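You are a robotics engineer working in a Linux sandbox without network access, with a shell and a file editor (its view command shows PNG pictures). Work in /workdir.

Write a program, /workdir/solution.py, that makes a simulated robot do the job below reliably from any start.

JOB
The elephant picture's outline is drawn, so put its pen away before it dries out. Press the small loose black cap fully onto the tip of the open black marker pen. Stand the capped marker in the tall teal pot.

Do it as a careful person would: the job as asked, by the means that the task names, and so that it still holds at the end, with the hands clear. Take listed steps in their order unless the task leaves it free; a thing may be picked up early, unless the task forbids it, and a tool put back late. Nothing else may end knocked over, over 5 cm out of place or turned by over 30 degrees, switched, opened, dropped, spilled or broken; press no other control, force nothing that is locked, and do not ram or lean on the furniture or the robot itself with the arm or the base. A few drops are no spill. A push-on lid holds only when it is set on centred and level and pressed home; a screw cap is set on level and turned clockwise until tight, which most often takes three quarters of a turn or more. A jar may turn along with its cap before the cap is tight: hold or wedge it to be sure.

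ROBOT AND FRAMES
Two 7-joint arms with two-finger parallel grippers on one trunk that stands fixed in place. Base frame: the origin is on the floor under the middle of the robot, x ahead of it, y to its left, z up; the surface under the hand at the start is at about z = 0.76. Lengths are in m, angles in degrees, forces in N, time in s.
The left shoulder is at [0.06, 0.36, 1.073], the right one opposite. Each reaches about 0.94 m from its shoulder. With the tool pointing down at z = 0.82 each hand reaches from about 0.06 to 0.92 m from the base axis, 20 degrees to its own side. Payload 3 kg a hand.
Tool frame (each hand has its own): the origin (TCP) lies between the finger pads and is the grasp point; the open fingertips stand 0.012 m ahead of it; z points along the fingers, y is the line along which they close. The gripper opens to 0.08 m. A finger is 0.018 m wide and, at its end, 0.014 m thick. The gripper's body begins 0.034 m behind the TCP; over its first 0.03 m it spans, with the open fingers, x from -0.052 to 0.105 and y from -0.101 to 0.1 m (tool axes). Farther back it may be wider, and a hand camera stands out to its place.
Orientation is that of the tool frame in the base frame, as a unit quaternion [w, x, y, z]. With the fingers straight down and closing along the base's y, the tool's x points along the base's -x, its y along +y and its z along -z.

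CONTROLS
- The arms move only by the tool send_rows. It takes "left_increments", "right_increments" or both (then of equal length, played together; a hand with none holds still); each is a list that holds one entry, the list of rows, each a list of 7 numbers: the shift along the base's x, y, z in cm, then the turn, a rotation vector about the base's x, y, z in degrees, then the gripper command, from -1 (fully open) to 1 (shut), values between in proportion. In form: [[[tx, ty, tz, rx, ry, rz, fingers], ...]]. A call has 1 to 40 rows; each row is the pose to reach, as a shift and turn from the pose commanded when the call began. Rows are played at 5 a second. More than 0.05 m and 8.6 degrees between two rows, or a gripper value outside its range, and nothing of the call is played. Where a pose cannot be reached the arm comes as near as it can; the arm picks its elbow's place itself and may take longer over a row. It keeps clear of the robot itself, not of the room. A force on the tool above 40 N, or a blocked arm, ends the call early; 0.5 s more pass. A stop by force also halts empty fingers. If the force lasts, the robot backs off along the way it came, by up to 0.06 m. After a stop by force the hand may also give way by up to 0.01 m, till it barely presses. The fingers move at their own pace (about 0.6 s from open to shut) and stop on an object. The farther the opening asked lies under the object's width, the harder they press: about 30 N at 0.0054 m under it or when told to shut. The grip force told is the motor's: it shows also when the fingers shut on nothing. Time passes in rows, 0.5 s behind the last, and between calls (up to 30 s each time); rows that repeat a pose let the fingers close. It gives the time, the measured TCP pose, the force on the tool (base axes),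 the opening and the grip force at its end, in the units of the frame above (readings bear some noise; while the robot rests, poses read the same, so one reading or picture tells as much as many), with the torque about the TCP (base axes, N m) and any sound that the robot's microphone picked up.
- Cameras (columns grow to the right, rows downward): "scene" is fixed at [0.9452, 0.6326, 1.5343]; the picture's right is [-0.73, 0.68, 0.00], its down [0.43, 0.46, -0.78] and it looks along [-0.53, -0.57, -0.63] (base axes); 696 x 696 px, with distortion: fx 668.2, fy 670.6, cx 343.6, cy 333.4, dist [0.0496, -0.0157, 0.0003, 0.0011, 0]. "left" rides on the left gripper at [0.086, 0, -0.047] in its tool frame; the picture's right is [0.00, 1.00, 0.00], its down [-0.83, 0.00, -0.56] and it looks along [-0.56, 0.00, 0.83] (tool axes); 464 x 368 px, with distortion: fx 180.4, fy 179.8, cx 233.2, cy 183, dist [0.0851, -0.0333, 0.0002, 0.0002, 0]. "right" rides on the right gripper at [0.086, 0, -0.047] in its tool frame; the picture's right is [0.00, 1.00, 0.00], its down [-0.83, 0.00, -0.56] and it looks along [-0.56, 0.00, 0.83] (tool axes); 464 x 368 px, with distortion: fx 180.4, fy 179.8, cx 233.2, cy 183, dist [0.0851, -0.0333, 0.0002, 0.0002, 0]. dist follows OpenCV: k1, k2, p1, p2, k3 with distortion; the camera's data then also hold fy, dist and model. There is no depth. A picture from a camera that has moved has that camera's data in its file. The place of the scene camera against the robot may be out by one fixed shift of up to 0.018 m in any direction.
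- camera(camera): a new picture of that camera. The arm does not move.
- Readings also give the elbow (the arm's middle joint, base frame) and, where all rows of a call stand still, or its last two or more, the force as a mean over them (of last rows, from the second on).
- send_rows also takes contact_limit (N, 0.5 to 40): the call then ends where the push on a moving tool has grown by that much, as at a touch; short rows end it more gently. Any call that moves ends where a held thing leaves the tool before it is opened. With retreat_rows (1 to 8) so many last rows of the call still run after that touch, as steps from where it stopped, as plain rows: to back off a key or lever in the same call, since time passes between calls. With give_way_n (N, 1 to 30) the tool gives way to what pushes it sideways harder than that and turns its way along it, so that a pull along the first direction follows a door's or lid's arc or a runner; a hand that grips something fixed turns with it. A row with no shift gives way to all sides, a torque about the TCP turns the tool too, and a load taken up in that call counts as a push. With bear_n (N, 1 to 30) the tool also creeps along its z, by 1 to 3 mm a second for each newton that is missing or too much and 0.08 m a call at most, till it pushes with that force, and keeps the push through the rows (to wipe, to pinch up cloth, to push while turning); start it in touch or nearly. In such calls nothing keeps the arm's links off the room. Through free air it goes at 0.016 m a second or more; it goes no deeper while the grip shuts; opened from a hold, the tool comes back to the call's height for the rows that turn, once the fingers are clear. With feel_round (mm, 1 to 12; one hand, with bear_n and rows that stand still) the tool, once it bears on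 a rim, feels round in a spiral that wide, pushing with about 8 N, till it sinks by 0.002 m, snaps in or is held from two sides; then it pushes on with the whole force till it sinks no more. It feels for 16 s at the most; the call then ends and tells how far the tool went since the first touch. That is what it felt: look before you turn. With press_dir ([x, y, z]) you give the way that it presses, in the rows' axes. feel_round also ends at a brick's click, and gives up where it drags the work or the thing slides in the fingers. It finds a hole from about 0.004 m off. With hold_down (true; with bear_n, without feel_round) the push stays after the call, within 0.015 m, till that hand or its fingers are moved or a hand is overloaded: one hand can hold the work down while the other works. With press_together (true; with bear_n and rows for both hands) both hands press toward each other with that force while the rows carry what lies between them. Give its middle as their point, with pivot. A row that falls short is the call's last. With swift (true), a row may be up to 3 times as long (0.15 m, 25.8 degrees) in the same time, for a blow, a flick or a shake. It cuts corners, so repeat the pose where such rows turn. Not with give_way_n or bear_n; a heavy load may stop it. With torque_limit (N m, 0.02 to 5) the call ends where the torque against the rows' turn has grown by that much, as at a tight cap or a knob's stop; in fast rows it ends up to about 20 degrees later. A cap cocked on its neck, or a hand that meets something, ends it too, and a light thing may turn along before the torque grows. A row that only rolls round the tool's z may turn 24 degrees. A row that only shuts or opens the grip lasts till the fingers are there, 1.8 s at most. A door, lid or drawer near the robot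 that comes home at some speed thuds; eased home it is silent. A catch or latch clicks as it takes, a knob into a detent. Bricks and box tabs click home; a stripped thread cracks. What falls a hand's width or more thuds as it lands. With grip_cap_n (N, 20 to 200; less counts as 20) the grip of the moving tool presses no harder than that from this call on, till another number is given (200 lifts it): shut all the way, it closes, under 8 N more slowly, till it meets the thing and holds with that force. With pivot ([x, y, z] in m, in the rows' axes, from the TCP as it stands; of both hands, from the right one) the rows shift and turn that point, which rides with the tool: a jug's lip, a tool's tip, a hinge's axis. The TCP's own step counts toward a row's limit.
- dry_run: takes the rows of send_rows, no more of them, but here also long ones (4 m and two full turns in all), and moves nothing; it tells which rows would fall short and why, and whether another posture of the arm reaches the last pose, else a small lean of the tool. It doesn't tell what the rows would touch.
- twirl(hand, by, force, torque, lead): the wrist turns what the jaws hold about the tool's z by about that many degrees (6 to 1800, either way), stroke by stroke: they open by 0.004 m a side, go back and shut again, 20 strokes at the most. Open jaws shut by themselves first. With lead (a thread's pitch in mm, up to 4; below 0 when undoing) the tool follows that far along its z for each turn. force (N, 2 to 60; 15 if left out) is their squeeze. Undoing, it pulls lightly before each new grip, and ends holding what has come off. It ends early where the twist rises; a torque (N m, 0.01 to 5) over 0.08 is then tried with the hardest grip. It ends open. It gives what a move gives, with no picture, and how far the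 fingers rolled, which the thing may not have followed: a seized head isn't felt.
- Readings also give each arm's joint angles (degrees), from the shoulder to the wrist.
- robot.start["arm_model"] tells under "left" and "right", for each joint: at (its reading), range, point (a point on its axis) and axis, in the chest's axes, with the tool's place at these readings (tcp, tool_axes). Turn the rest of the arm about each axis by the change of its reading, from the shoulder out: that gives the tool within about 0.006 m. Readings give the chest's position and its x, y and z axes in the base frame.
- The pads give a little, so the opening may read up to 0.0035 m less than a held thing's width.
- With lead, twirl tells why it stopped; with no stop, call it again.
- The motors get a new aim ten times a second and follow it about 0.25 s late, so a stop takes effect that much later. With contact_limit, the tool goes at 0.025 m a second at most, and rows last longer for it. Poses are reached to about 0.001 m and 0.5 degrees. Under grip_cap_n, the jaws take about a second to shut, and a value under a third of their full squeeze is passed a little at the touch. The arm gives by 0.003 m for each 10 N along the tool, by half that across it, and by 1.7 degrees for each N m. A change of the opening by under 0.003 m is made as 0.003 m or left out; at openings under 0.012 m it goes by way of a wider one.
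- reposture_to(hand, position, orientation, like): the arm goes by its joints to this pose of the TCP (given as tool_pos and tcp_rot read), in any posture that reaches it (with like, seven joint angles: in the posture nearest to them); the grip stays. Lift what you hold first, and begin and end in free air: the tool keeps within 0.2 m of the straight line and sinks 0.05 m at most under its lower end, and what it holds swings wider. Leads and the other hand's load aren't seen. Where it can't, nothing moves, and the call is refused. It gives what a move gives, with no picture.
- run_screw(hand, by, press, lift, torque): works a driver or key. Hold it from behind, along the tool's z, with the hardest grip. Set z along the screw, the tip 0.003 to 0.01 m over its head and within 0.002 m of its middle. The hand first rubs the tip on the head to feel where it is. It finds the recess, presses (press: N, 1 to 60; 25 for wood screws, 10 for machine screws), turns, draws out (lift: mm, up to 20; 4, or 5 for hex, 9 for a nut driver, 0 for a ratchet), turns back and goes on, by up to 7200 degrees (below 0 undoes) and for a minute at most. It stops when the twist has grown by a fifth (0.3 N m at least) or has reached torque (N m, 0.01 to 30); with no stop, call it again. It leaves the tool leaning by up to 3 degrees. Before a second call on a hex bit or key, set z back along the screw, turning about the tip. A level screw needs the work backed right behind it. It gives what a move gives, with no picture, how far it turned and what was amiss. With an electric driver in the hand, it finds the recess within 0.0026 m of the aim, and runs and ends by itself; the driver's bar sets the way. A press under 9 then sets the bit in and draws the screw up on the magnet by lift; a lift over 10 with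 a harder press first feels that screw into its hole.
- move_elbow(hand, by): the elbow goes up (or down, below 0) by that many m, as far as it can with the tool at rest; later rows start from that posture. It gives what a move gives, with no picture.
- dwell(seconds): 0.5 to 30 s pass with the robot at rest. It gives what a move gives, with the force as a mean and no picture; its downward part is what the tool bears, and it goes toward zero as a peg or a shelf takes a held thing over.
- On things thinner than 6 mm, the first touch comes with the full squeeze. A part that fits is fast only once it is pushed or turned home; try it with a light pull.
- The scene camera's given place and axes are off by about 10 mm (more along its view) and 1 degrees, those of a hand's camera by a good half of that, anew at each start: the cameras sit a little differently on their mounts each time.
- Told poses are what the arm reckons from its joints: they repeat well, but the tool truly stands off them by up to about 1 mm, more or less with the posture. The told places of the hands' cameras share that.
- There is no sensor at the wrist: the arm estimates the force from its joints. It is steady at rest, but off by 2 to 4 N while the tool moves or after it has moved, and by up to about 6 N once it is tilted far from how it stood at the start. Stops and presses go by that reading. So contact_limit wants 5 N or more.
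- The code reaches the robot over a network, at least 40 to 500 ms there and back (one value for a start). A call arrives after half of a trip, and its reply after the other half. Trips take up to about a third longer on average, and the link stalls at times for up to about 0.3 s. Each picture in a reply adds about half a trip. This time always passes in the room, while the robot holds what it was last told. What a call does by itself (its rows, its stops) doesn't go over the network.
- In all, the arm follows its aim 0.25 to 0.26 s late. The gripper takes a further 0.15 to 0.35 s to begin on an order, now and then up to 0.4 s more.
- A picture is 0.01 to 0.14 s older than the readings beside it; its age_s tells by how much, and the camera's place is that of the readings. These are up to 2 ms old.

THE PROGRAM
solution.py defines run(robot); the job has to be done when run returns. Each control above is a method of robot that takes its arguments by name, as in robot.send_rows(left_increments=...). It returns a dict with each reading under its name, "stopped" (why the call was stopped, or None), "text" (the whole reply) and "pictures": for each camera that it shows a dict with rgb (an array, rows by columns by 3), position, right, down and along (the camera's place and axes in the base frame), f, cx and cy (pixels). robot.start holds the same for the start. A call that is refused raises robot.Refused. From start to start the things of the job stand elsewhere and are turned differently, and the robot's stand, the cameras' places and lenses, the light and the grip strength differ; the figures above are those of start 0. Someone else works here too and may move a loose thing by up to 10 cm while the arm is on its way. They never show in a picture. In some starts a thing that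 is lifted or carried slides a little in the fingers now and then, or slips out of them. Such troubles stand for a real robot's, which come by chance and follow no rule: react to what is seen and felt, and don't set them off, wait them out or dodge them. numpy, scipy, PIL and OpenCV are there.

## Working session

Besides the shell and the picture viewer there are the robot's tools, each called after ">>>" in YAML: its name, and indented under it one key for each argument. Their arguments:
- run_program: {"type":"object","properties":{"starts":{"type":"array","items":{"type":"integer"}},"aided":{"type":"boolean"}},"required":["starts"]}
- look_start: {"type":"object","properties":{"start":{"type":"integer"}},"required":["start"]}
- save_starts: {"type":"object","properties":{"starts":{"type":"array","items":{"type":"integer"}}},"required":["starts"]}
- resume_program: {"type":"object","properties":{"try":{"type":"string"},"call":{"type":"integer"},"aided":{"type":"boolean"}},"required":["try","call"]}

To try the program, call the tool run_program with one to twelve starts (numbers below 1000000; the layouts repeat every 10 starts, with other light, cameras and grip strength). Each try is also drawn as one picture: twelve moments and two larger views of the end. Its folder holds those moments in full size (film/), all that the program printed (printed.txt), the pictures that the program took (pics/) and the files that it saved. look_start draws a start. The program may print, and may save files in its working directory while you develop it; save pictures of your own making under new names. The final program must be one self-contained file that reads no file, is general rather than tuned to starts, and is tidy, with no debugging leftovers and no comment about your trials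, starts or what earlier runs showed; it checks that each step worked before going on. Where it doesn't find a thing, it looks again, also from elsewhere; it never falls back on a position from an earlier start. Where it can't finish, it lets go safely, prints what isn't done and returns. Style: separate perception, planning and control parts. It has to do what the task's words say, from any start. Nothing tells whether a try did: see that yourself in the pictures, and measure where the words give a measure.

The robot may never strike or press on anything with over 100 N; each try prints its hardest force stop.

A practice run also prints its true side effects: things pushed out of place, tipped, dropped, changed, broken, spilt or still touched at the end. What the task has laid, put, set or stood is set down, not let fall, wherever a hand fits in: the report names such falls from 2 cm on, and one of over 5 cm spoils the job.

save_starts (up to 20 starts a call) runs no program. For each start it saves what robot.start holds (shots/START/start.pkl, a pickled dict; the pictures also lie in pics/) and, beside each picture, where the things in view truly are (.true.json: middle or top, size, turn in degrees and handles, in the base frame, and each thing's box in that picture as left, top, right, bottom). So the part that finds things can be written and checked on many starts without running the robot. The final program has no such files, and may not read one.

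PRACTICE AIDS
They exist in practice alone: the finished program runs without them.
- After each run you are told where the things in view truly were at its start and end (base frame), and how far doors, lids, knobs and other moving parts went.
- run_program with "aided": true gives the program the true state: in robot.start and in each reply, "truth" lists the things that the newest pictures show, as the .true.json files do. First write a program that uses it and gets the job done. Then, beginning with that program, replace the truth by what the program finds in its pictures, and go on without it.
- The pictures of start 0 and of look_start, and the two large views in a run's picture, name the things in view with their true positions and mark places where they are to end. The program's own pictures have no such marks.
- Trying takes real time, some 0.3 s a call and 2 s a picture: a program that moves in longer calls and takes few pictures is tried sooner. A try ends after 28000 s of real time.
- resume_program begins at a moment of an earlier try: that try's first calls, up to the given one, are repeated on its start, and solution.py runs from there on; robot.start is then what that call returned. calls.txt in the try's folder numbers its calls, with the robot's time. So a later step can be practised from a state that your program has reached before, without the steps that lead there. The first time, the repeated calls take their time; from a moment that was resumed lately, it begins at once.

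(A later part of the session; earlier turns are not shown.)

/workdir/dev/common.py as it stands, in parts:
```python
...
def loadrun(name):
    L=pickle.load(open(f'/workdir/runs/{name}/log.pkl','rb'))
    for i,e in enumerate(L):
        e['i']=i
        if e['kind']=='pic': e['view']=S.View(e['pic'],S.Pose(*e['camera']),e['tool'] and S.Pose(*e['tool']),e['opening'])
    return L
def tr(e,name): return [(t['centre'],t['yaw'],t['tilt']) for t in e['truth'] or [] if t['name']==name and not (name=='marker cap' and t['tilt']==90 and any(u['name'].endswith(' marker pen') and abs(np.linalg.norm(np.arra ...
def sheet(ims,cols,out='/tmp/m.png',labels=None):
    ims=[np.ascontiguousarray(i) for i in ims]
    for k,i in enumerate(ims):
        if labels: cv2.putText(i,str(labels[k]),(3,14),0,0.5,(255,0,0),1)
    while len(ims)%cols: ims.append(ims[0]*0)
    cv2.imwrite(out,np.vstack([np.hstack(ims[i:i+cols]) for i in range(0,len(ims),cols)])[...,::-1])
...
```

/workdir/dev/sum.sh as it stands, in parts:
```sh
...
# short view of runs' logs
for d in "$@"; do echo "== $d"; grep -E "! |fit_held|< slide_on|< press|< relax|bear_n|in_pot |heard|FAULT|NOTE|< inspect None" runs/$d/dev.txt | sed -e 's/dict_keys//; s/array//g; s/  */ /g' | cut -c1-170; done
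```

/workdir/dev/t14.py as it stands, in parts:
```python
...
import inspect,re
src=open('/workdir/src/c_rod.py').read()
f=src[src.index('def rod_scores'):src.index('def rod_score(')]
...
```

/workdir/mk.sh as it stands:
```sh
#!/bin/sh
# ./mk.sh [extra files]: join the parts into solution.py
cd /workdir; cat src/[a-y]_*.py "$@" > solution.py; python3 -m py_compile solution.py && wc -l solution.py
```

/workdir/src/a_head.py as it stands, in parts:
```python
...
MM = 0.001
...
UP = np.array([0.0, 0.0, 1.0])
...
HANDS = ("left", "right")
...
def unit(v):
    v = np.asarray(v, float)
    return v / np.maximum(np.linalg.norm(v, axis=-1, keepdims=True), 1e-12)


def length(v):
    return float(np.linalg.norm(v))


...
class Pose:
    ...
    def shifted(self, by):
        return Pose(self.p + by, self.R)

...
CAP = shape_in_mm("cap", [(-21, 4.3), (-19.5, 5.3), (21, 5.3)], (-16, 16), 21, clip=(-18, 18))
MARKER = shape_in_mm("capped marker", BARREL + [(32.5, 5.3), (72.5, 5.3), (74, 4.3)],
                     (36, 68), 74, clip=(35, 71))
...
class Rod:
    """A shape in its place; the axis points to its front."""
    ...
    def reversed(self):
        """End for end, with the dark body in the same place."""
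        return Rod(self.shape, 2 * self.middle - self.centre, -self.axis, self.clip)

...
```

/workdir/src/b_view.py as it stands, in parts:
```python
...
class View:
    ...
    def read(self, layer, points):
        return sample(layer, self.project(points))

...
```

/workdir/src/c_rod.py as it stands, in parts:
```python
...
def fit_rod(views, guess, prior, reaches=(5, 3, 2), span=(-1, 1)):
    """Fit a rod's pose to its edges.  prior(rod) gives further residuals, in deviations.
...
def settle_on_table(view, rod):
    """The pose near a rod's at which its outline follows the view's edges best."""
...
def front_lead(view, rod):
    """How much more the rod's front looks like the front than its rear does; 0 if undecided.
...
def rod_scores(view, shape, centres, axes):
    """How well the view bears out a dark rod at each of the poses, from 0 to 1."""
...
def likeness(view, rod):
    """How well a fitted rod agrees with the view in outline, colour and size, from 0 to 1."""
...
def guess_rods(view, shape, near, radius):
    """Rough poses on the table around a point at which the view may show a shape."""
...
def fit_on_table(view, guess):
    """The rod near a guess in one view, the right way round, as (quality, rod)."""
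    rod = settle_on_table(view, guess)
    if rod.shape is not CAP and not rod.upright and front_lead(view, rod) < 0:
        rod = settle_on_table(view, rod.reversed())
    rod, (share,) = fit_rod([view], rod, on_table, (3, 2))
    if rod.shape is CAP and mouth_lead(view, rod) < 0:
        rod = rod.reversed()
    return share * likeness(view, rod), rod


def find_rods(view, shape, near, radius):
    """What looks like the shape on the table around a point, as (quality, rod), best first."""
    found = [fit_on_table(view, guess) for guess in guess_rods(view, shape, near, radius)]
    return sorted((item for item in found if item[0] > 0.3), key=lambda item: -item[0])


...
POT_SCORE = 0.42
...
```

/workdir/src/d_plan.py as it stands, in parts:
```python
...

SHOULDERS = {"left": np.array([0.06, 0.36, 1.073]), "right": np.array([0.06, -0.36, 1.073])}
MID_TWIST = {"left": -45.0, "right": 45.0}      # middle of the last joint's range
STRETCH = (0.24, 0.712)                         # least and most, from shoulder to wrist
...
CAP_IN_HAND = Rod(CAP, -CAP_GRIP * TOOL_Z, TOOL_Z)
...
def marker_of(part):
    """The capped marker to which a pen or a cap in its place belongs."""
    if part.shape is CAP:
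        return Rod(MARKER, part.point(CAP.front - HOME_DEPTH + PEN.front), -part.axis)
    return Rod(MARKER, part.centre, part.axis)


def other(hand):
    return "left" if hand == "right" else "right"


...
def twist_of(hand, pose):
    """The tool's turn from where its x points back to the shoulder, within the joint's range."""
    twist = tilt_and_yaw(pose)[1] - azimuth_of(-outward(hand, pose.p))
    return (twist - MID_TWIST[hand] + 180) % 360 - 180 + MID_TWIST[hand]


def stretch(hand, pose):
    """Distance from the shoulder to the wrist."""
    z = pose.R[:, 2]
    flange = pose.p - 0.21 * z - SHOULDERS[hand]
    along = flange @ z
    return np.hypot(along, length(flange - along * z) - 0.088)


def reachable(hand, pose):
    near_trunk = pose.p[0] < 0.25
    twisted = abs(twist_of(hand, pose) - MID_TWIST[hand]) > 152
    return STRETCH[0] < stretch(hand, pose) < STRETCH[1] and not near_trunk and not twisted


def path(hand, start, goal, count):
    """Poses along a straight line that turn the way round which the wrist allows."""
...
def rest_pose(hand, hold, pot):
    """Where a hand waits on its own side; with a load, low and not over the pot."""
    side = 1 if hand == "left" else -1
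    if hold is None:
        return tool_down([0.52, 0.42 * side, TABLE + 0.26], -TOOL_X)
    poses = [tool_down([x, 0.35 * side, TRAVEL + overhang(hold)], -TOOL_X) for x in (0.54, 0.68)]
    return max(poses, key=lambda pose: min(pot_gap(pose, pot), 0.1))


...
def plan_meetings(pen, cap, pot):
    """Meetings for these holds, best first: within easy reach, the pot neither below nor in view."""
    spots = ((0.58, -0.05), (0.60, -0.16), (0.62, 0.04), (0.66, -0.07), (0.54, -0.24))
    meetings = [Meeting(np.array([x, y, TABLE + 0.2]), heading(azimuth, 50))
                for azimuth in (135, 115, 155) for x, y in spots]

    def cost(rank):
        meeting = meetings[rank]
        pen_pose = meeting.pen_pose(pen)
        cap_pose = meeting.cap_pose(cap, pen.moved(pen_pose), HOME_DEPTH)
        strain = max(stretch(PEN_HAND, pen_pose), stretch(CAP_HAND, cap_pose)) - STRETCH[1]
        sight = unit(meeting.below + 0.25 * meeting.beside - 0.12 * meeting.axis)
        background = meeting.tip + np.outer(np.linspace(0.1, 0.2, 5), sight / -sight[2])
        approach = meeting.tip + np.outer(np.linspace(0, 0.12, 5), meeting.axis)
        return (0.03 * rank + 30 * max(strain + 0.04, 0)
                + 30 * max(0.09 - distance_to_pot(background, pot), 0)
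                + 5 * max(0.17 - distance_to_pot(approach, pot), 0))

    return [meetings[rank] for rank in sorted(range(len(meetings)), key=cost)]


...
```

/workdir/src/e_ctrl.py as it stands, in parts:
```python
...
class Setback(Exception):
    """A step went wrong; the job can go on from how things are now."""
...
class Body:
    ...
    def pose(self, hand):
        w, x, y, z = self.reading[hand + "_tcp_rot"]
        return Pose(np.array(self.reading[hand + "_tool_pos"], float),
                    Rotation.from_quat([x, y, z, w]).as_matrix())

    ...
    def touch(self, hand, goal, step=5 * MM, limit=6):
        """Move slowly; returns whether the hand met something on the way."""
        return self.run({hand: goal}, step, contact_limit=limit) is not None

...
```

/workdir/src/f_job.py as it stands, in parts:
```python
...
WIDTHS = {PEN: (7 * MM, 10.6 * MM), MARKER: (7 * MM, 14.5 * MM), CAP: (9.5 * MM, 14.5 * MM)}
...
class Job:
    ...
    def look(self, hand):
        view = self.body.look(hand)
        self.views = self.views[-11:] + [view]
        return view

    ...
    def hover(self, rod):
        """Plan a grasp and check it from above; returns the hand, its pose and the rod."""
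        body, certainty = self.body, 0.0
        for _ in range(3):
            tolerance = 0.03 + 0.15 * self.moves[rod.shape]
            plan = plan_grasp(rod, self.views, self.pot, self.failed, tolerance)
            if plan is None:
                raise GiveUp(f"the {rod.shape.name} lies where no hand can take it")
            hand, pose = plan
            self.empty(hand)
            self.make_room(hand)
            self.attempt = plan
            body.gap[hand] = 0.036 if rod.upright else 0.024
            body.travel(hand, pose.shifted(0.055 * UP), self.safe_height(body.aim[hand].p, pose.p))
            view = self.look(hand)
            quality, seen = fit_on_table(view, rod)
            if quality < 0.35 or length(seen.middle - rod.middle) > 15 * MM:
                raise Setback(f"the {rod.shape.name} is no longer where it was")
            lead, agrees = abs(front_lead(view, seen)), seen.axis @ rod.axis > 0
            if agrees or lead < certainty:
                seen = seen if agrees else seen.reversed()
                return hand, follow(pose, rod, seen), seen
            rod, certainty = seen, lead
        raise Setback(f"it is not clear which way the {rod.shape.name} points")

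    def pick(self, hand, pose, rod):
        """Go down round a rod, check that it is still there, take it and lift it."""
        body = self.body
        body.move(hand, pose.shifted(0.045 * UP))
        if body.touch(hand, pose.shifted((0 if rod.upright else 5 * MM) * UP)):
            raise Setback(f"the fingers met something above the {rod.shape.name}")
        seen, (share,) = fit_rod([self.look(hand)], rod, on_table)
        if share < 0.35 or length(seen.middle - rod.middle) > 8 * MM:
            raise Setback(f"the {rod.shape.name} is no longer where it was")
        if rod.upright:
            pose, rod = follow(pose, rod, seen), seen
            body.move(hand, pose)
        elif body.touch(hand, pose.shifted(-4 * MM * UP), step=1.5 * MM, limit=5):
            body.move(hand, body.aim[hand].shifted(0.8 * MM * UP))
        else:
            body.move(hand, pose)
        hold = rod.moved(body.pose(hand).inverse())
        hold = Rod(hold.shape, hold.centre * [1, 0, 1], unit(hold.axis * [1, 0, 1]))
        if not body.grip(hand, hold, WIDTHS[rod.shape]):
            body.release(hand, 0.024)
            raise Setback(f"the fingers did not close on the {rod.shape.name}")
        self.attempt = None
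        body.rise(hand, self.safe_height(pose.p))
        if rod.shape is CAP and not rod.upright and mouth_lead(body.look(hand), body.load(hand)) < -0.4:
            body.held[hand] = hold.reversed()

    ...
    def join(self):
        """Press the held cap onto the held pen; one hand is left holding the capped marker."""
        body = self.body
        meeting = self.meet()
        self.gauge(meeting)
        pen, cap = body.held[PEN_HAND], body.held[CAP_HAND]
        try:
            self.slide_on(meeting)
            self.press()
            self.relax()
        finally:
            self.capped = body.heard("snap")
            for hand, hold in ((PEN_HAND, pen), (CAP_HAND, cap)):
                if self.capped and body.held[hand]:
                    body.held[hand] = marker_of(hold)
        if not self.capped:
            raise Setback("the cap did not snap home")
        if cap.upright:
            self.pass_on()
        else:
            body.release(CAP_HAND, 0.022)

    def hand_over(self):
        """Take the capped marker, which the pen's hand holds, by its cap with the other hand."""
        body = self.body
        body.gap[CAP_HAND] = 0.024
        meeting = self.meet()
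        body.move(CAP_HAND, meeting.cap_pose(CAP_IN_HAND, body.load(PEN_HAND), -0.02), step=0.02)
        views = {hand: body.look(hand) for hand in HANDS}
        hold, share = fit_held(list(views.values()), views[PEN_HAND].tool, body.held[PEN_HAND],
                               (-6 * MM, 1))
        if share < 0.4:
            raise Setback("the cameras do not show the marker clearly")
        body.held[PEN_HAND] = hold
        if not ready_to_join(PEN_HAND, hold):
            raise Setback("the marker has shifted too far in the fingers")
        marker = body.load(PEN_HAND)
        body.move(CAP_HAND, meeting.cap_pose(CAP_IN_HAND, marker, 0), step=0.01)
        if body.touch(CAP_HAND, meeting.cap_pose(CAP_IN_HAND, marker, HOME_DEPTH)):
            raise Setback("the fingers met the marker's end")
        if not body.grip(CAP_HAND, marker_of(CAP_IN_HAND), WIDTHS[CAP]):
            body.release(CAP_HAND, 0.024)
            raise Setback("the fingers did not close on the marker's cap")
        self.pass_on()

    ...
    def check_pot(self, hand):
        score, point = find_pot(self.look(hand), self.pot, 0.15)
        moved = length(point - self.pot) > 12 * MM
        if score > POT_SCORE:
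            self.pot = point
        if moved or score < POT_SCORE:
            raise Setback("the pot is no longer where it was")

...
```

View /tmp/m.png

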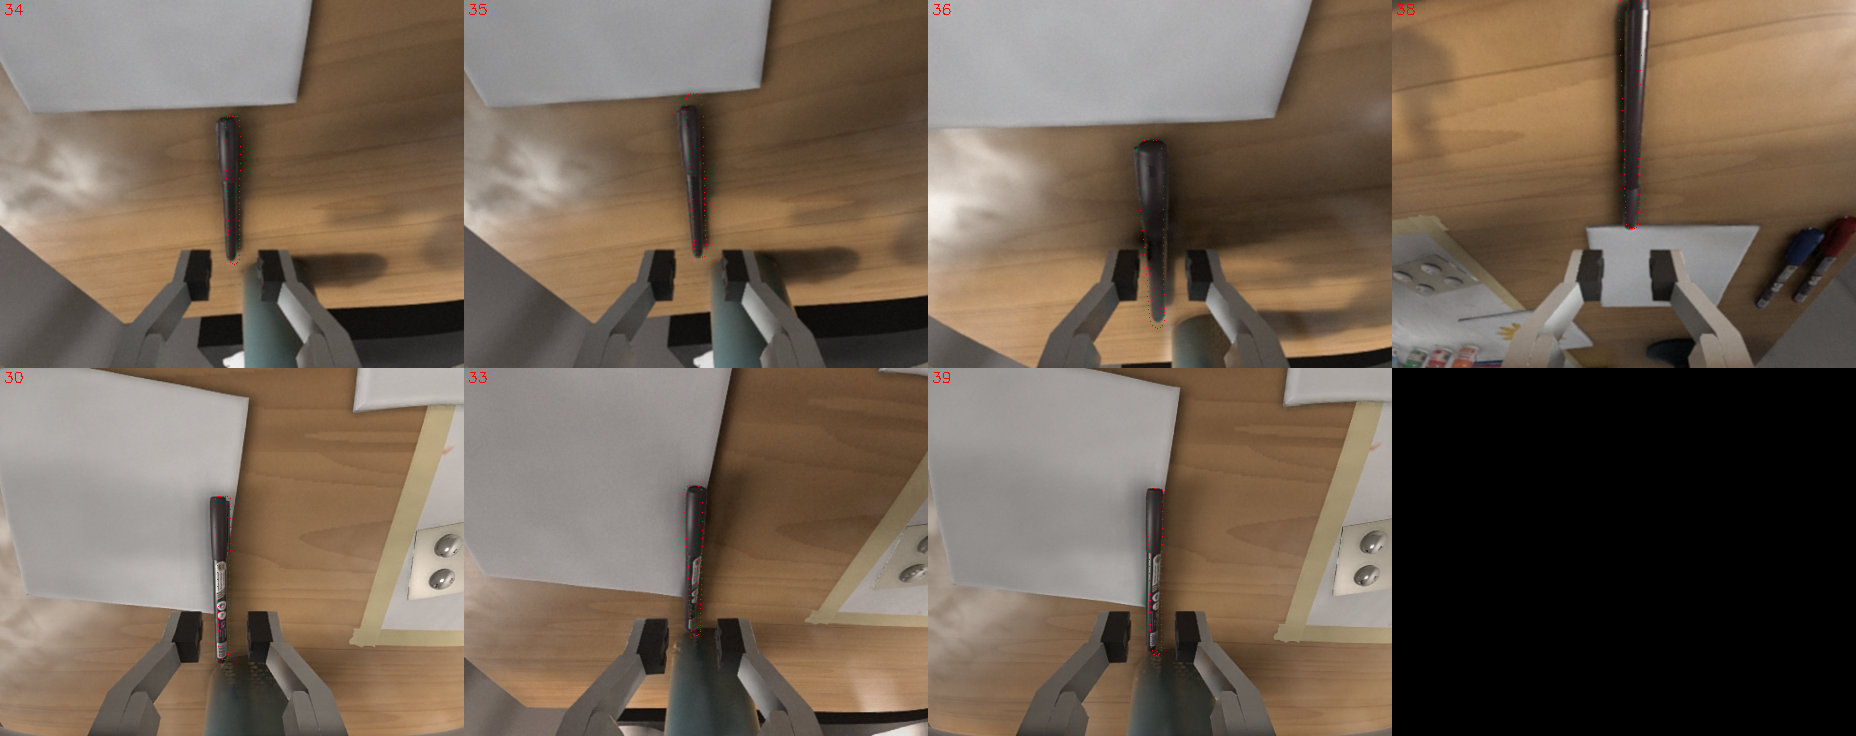

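```bash
cd /workdir; python - <<'E'
def sub(p,*pairs):
    s=open(p).read()
    for a,b in pairs:
        assert s.count(a)==1,(p,a,s.count(a)); s=s.replace(a,b)
    open(p,'w').write(s)
sub('src/c_rod.py',
('''    """The rod near a guess in one view, the right way round, as (quality, rod)."""
    rod = settle_on_table(view, guess)
    if rod.shape is not CAP and not rod.upright and front_lead(view, rod) < 0:
''','''    """The rod near a guess in one view, the right way round, as (share of outline seen, rod)."""
    rod = settle_on_table(view, guess)
    doubt = 0.3 if rod.shape is MARKER else 0.0
    if rod.shape is not CAP and not rod.upright and front_lead(view, rod) < -doubt:
'''),
('''    return share * likeness(view, rod), rod
''','''    return share, rod
'''),
('''    found = [fit_on_table(view, guess) for guess in guess_rods(view, shape, near, radius)]
''','''    fits = [fit_on_table(view, guess) for guess in guess_rods(view, shape, near, radius)]
    found = [(share * likeness(view, rod), rod) for share, rod in fits]
'''))
sub('src/d_plan.py',
('''    near_trunk = pose.p[0] < 0.25
    twisted = abs(twist_of(hand, pose) - MID_TWIST[hand]) > 152
    return STRETCH[0] < stretch(hand, pose) < STRETCH[1] and not near_trunk and not twisted
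''','''    near_trunk = pose.p[0] < 0.25
    near_other_arm = abs(pose.p[1] - SHOULDERS[other(hand)][1]) < 0.18 or pose.p[1] * SIDE[hand] < -0.18
    twisted = abs(twist_of(hand, pose) - MID_TWIST[hand]) > 152
    return (STRETCH[0] < stretch(hand, pose) < STRETCH[1]
            and not (near_trunk or near_other_arm or twisted))
'''.replace("abs(pose.p[1] - SHOULDERS[other(hand)][1]) < 0.18 or ","")),
('''SHOULDERS = {"left": np.array([0.06, 0.36, 1.073]), "right": np.array([0.06, -0.36, 1.073])}
''','''SIDE = {"left": 1, "right": -1}
SHOULDERS = {hand: np.array([0.06, 0.36 * SIDE[hand], 1.073]) for hand in HANDS}
'''),
('''    side = 1 if hand == "left" else -1
''','''    side = SIDE[hand]
'''),
('(0.66, -0.07), (0.54, -0.24))','(0.66, -0.07), (0.68, -0.17))'))
sub('src/f_job.py',
('''            quality, seen = fit_on_table(view, rod)
            if quality < 0.35 or length(seen.middle - rod.middle) > 15 * MM:
''','''            quality, seen = fit_on_table(view, rod)
            if all(length((old.p - pose.p)[:2]) > 0.1 for _, old in self.failed):
                quality *= likeness(view, seen)
            if quality < 0.35 or length(seen.middle - rod.middle) > 15 * MM:
'''),
('''        if body.touch(hand, pose.shifted((0 if rod.upright else 5 * MM) * UP)):
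            raise Setback(f"the fingers met something above the {rod.shape.name}")
        seen, (share,) = fit_rod([self.look(hand)], rod, on_table)
        if share < 0.35 or length(seen.middle - rod.middle) > 8 * MM:
''','''        met = body.touch(hand, pose.shifted((0 if rod.upright else 5 * MM) * UP))
        if met and (rod.upright or body.pose(hand).p[2] > pose.p[2] + 9 * MM):
            raise Setback(f"the fingers met something above the {rod.shape.name}")
        view = self.look(hand)
        seen, (share,) = fit_rod([view], rod if rod.upright else settle_on_table(view, rod), on_table)
        aside = length(np.cross(seen.middle - rod.middle, rod.axis))
        if share < 0.35 or aside > 8 * MM:
'''),
('''        if moved or score < POT_SCORE:
''','''        if moved or score < POT_SCORE / 2:
'''),
('''marker_of(CAP_IN_HAND), WIDTHS[CAP]):''','''marker_of(CAP_IN_HAND), WIDTHS[MARKER]):'''),
('''            raise Setback("the cap did not snap home")
''','''            raise Setback("the cap did not snap home")
        self.meetings_tried = 0
'''))
E
./mk.sh src/z_dev.py src/z_fault.py
```

```text
1887 solution.py
```

>>> run_program:
  starts: [912003,912007,911006,912000]
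  aided: true

```text
start 912003: the program ran to its end; ended at 316 s after 171 calls; force stops 0; side effects: none; picture: runs/019_start912003/film.png
truly, at the start (base frame, m): marker pen middle [0.743, -0.13, 0.765], turned 75.0 degrees; brush pot middle [0.514, 0.216, 0.81], turned -124.0 degrees; marker cap middle [0.57, -0.089, 0.781], turned -90.0 degrees; blank board middle [0.68, 0.31, 0.762], turned -97.0 degrees; stick-on mirror middle [0.632, 0.068, 0.762], turned -90.0 degrees; stick-on mirror middle [0.659, 0.074, 0.762], turned -90.0 degrees; paint jar middle [0.757, -0.177, 0.779], turned -118.0 degrees; marker cap middle [0.642, 0.434, 0.766], turned 85.0 degrees; backing card middle [0.65, 0.05, 0.76], turned -78.0 degrees; flat paintbrush middle [0.668, -0.354, 0.767], turned 45.0 degrees; elephant picture middle [0.731, -0.271, 0.762], turned -107.0 degrees; stick-on mirror middle [0.641, 0.025, 0.762], turned -90.0 degrees; marker cap middle [0.632, 0.46, 0.766], turned 92.0 degrees; stick-on mirror middle [0.668, 0.031, 0.762], turned -90.0 degrees; paint jar lid middle [0.772, -0.227, 0.77], turned -90.0 degrees; blue marker pen middle [0.695, 0.43, 0.766], turned 85.0 degrees
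truly, at the end (base frame, m): marker pen middle [0.524, 0.201, 0.83], turned -40.0 degrees; brush pot middle [0.514, 0.216, 0.81], turned -124.0 degrees; marker cap middle [0.533, 0.188, 0.88], turned -178.0 degrees; tape roll middle [0.63, -0.437, 0.763], turned 96.0 degrees; marker cap middle [0.632, 0.46, 0.766], turned 92.0 degrees; marker cap middle [0.642, 0.434, 0.766], turned 85.0 degrees; flat paintbrush middle [0.668, -0.354, 0.767], turned 45.0 degrees; eraser middle [0.62, -0.55, 0.766], turned -65.0 degrees; blue marker pen middle [0.695, 0.43, 0.766], turned 85.0 degrees; blank board middle [0.68, 0.309, 0.762], turned -97.0 degrees; pencil middle [0.734, -0.442, 0.763], turned -14.0 degrees; mixing cup middle [0.75, -0.495, 0.776], turned -90.0 degrees; elephant picture middle [0.731, -0.271, 0.762], turned -107.0 degrees; paint jar lid middle [0.772, -0.227, 0.77], turned -90.0 degrees; rinsing glass middle [0.85, -0.505, 0.803], turned -90.0 degrees; paint jar middle [0.757, -0.177, 0.779], turned -118.0 degrees
Trying again: the capped marker slipped out of the fingers.
Done: the capped marker stands in the teal pot.

start 912007: the program ran to its end; ended at 286 s after 169 calls; force stops 0; side effects: none; picture: runs/019_start912007/film.png
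truly, at the start (base frame, m): marker pen middle [0.793, -0.08, 0.765], turned 75.0 degrees; brush pot middle [0.458, 0.314, 0.81], turned 173.0 degrees; marker cap middle [0.62, -0.039, 0.781], turned -90.0 degrees; blank board middle [0.73, 0.36, 0.762], turned -97.0 degrees; stick-on mirror middle [0.682, 0.118, 0.762], turned -90.0 degrees; stick-on mirror middle [0.709, 0.124, 0.762], turned -90.0 degrees; marker cap middle [0.692, 0.484, 0.766], turned 85.0 degrees; backing card middle [0.7, 0.1, 0.76], turned -78.0 degrees; marker cap middle [0.682, 0.51, 0.766], turned 92.0 degrees; stick-on mirror middle [0.691, 0.075, 0.762], turned -90.0 degrees; stick-on mirror middle [0.718, 0.081, 0.762], turned -90.0 degrees; flat paintbrush middle [0.718, -0.304, 0.767], turned 45.0 degrees; blue marker pen middle [0.745, 0.48, 0.766], turned 85.0 degrees; elephant picture middle [0.781, -0.221, 0.762], turned -107.0 degrees; red marker pen middle [0.735, 0.512, 0.766], turned 92.0 degrees; paint jar middle [0.807, -0.127, 0.779], turned -118.0 degrees
truly, at the end (base frame, m): marker pen middle [0.487, 0.398, 0.839], turned 163.0 degrees; brush pot middle [0.468, 0.41, 0.81], turned -175.0 degrees; tape roll middle [0.68, -0.387, 0.763], turned 96.0 degrees; eraser middle [0.67, -0.5, 0.766], turned -65.0 degrees; marker cap middle [0.692, 0.484, 0.766], turned 85.0 degrees; marker cap middle [0.682, 0.51, 0.766], turned 92.0 degrees; blank board middle [0.732, 0.36, 0.762], turned -96.0 degrees; flat paintbrush middle [0.718, -0.304, 0.767], turned 45.0 degrees; blue marker pen middle [0.745, 0.48, 0.766], turned 85.0 degrees; red marker pen middle [0.735, 0.512, 0.766], turned 92.0 degrees; pencil middle [0.784, -0.392, 0.763], turned -14.0 degrees; mixing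 cup middle [0.8, -0.445, 0.776], turned -90.0 degrees; elephant picture middle [0.781, -0.221, 0.762], turned -107.0 degrees; dryer switch middle [0.826, -0.635, 0.81], slid to -0.0 (shut 0.0, open 0.016); stick-on mirror middle [0.682, 0.118, 0.762], turned -90.0 degrees; stick-on mirror middle [0.709, 0.124, 0.762], turned -90.0 degrees
truly, parts that move: dryer switch slides from 0 (shut) to 16 (open) mm: -0 at the start, -0 to -0 on the way, -0 at the end
Trying again: the capped marker slipped out of the fingers.
Done: the capped marker stands in the teal pot.

start 911006: the program ran to its end; ended at 340 s after 190 calls; force stops 0; side effects: none; picture: runs/019_start911006/film.png
truly, at the start (base frame, m): marker pen middle [0.693, -0.13, 0.765], turned 75.0 degrees; brush pot middle [0.423, 0.087, 0.81], turned 177.0 degrees; flat paintbrush middle [0.618, -0.354, 0.767], turned 45.0 degrees; stick-on mirror middle [0.582, 0.068, 0.762], turned -90.0 degrees; tape roll middle [0.58, -0.437, 0.763], turned 96.0 degrees; stick-on mirror middle [0.609, 0.074, 0.762], turned -90.0 degrees; blank board middle [0.63, 0.31, 0.762], turned -97.0 degrees; backing card middle [0.6, 0.05, 0.76], turned -78.0 degrees; stick-on mirror middle [0.591, 0.025, 0.762], turned -90.0 degrees; marker cap middle [0.52, -0.089, 0.781], turned -90.0 degrees; stick-on mirror middle [0.618, 0.031, 0.762], turned -90.0 degrees; elephant picture middle [0.681, -0.271, 0.762], turned -107.0 degrees; pencil middle [0.684, -0.442, 0.763], turned -14.0 degrees; marker cap middle [0.592, 0.434, 0.766], turned 85.0 degrees; paint jar middle [0.707, -0.177, 0.779], turned -118.0 degrees; paint jar lid middle [0.722, -0.227, 0.77], turned -90.0 degrees
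truly, at the end (base frame, m): marker pen middle [0.425, 0.07, 0.83], turned 89.0 degrees; brush pot middle [0.421, 0.088, 0.81], turned 176.0 degrees; tape roll middle [0.58, -0.437, 0.763], turned 96.0 degrees; marker cap middle [0.592, 0.434, 0.766], turned 85.0 degrees; marker cap middle [0.582, 0.46, 0.766], turned 92.0 degrees; flat paintbrush middle [0.618, -0.354, 0.767], turned 45.0 degrees; eraser middle [0.57, -0.55, 0.766], turned -65.0 degrees; red marker pen middle [0.635, 0.462, 0.766], turned 92.0 degrees; blue marker pen middle [0.645, 0.43, 0.766], turned 85.0 degrees; pencil middle [0.684, -0.442, 0.763], turned -14.0 degrees; blank board middle [0.63, 0.31, 0.762], turned -97.0 degrees; mixing cup middle [0.7, -0.495, 0.776], turned -90.0 degrees; elephant picture middle [0.681, -0.271, 0.762], turned -107.0 degrees; rinsing glass middle [0.8, -0.505, 0.803], turned -90.0 degrees; paint jar lid middle [0.722, -0.227, 0.77], turned -90.0 degrees; dryer switch middle [0.726, -0.685, 0.81], slid to -0.0 (shut 0.0, open 0.016)
truly, parts that move: dryer switch slides from 0 (shut) to 16 (open) mm: -0 at the start, -0 to -0 on the way, -0 at the end
Trying again: the cap slipped out of the fingers.
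Done: the capped marker stands in the teal pot.

start 912000: the program ran to its end; ended at 279 s after 164 calls; force stops 0; side effects: none; picture: runs/019_start912000/film.png
truly, at the start (base frame, m): marker pen middle [0.743, -0.08, 0.765], turned 75.0 degrees; brush pot middle [0.413, 0.37, 0.81], turned -8.0 degrees; stick-on mirror middle [0.632, 0.118, 0.762], turned -90.0 degrees; blank board middle [0.68, 0.36, 0.762], turned -97.0 degrees; marker cap middle [0.57, -0.039, 0.781], turned -90.0 degrees; stick-on mirror middle [0.659, 0.124, 0.762], turned -90.0 degrees; backing card middle [0.65, 0.1, 0.76], turned -78.0 degrees; paint jar middle [0.757, -0.127, 0.779], turned -118.0 degrees; stick-on mirror middle [0.641, 0.075, 0.762], turned -90.0 degrees; elephant picture middle [0.731, -0.221, 0.762], turned -107.0 degrees; flat paintbrush middle [0.668, -0.304, 0.767], turned 45.0 degrees; stick-on mirror middle [0.668, 0.081, 0.762], turned -90.0 degrees; paint jar lid middle [0.772, -0.177, 0.77], turned -90.0 degrees; marker cap middle [0.642, 0.484, 0.766], turned 85.0 degrees; marker cap middle [0.632, 0.51, 0.766], turned 92.0 degrees; blue marker pen middle [0.695, 0.48, 0.766], turned 85.0 degrees
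truly, at the end (base frame, m): marker pen middle [0.427, 0.357, 0.83], turned -23.0 degrees; brush pot middle [0.413, 0.37, 0.81], turned -8.0 degrees; marker cap middle [0.439, 0.348, 0.881], turned -161.0 degrees; tape roll middle [0.63, -0.387, 0.763], turned 96.0 degrees; eraser middle [0.62, -0.5, 0.766], turned -65.0 degrees; marker cap middle [0.642, 0.484, 0.766], turned 85.0 degrees; marker cap middle [0.632, 0.51, 0.766], turned 92.0 degrees; blank board middle [0.68, 0.36, 0.762], turned -97.0 degrees; flat paintbrush middle [0.668, -0.304, 0.767], turned 45.0 degrees; blue marker pen middle [0.695, 0.48, 0.766], turned 85.0 degrees; red marker pen middle [0.685, 0.512, 0.766], turned 92.0 degrees; pencil middle [0.734, -0.392, 0.763], turned -14.0 degrees; mixing cup middle [0.75, -0.445, 0.776], turned -90.0 degrees; elephant picture middle [0.731, -0.221, 0.762], turned -107.0 degrees; dryer switch middle [0.776, -0.635, 0.81], slid to -0.0 (shut 0.0, open 0.016); rinsing glass middle [0.85, -0.455, 0.803], turned -90.0 degrees
truly, parts that move: dryer switch slides from 0 (shut) to 16 (open) mm: -0 at the start, -0 to -0 on the way, -0 at the end
Trying again: the capped marker slipped out of the fingers.
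Done: the capped marker stands in the teal pot.
```

```bash
cd /workdir; sed -n '/FAULT/,$p' runs/019_start912007/dev.txt | sed -e 's/dict_keys//; s/array//g; s/  */ /g' | cut -c1-190 | head -70; cd dev; cat > t36.py <<'E'
from common import *
from S import *
L=loadrun('019_start912007'); ims=[];lab=[]
for e in L:
    if e['kind']=='pic' and e['t']>140 and ('hover' in e['who'] or 'inspect' in e['who'] or 'hand_over' in e['who']):
        t=tr(e,'marker pen'); c=tr(e,'marker cap'); v=e['view']
        cap=[u['centre'] for u in e['truth'] if u['name']=='marker cap' and t and np.linalg.norm(np.array(u['centre'])-t[0][0])<0.06]
        if t and cap and t[0][0][2]<0.78:
            T=Rod(MARKER,np.array(t[0][0]),unit(np.array(cap[0])-t[0][0]))
            r=settle_on_table(v,T); r2=settle_on_table(v,T.reversed())
            print(e['i'],e['t'],e['who'][-3:],'lead true',round(front_lead(v,T),2),'settled',round(front_lead(v,r),2),'rev',round(front_lead(v,r2),2),'shares',[round(fit_rod([v],x,on_table,(3,2))[1][0],2) for x in (r,r2)],'rs',[round(float(rod_scores(v,MARKER,x.centre[None],x.axis[None])[0]),2) for x in (T,T.reversed())])
        ims.append(e['pic']['rgb']); lab.append(e['i'])
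sheet(ims[:8],4,labels=lab)
E
python t36.py
```

```text
 FAULT beside pot
[136.5] ! stand_in_pot: the capped marker slipped out of the fingers
 NOTE the capped marker slipped out of the fingers
[136.5] > check_marker
 pot 0.91 [464. 410.]
 pot 0.47 [464. 408.]
 in_pot 2 False
 pot 0.87 [464. 410.]
 in_pot 3 False
 pot 0.91 [466. 410.]
 in_pot 4 False
 pot 0.71 [466. 406.]
 in_pot 5 False
[153.2] < check_marker False
[153.2] > inspect capped marker [500.2 344.4 862.4]
 pot 0.91 [466. 410.]
[158.4] < inspect capped marker [572.3 337.9 764.7] ax [56.6 -8.7 -0.1]
[158.4] > hover
[165.5] < hover ('left', 'capped marker [577.5 334.1 763.5] ax [ 56.2 -11.4 0.3]', 'yaw', -11)
[165.5] > pick left
 call 171.2 ['left'] (['contact_limit']) stopped in row 7 (left hand): the force on the tool changed by as much as was asked; the c [] [([593. , 331.6, 772.1])]
[175.3] < pick [('capped marker [-15.8 0. 9.5] ax [57.3 0. -0.2]', 0.0092)]
 call 188.1 ['left'] (['contact_limit']) stopped in row 7 (left hand): the force on the tool changed by as much as was asked; the c [] [([489.4, 127.4, 773.2])]
[191.5] > inspect capped marker [500. 140. 765.3]
 pot 0.06 [470. 272.]
 pot 0.26 [472. 402.]
 pot 0.09 [594. 260.]
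 pot 0.02 [510. 276.]
[208.2] < inspect capped marker [493.3 131.6 764.8] ax [37.9 43. -0. ]
[208.2] > hover
[217.5] < hover ('right', 'capped marker [496.7 132.4 764.4] ax [38. 42.9 -0.2]', 'yaw', 48)
[217.5] > pick right
 call 223.2 ['right'] (['contact_limit']) stopped in row 7 (right hand): the force on the tool changed by as much as was asked; the [] [([481.9, 116.1, 772.2])]
[227.3] < pick [('capped marker [21.9 0. 8.8] ax [57.3 0. -0.1]', 0.0124)]
[227.3] > hand_over
[227.3] > meet
 fit_held capped marker [21.9 0. 8.8] ax [57.3 0. -0.1] -> capped marker [22.2 -0. 8.2] ax [57.3 0.9 0.8] 0.76
[249.0] > pass_on
[252.2] > stand_in_pot
[252.2] > measure_marker
 fit_held capped marker [ 0. 0. 62.] ax [ -0. -0. -57.3] -> capped marker [ 5.2 -0. 52.6] ax [ -3.8 -0.1 -57.2] 1.0
[259.6] < measure_marker capped marker [ 5.8 -0. 61.6] ax [ -3.8 -0.1 -57.2]
[259.6] > locate_pot
 pot 0.94 [466. 410.]
[263.2] < locate_pot [466. 410. 860.]
 pot 0.86 [466. 412.]
 pot 0.92 [466. 412.]
 call 273.1 ['left'] (['contact_limit']) stopped in row 15 (left hand): the force on the tool changed by as much as was asked; the [] [([467.6, 411.7, 893.8])]
[278.0] > check_marker
 pot 0.84 [466. 412.]
 pot 0.79 [466. 410.]
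 in_pot 2 True
[281.8] < check_marker True
26 158.4 ['inspect', 'look_out', 'look'] lead true -0.18 settled -0.03 rev -0.01 shares [np.float64(0.94), np.float64(0.8)] rs [0.69, 0.44]
27 165.5 ['fetch', 'hover', 'look'] lead true -0.55 settled -0.26 rev 0.25 shares [np.float64(0.67), np.float64(0.59)] rs [0.09, 0.51]
29 199.2 ['inspect', 'look_out', 'look'] lead true 0.63 settled 0.66 rev -0.65 shares [np.float64(1.0), np.float64(0.85)] rs [0.85, 1.0]
30 202.3 ['inspect', 'look_out', 'look'] lead true 1.64 settled 0.38 rev -0.74 shares [np.float64(0.62), np.float64(0.79)] rs [0.24, 0.36]
31 204.7 ['inspect', 'look_out', 'look'] lead true 1.28 settled 0.47 rev -0.51 shares [np.float64(0.57), np.float64(0.6)] rs [0.33, 0.68]
32 208.2 ['inspect', 'look_out', 'look'] lead true 0.23 settled 0.2 rev -0.17 shares [np.float64(1.0), np.float64(0.86)] rs [0.69, 0.83]
33 217.5 ['fetch', 'hover', 'look'] lead true 0.51 settled 0.04 rev -0.04 shares [np.float64(0.92), np.float64(0.77)] rs [0.0, 0.19]
```

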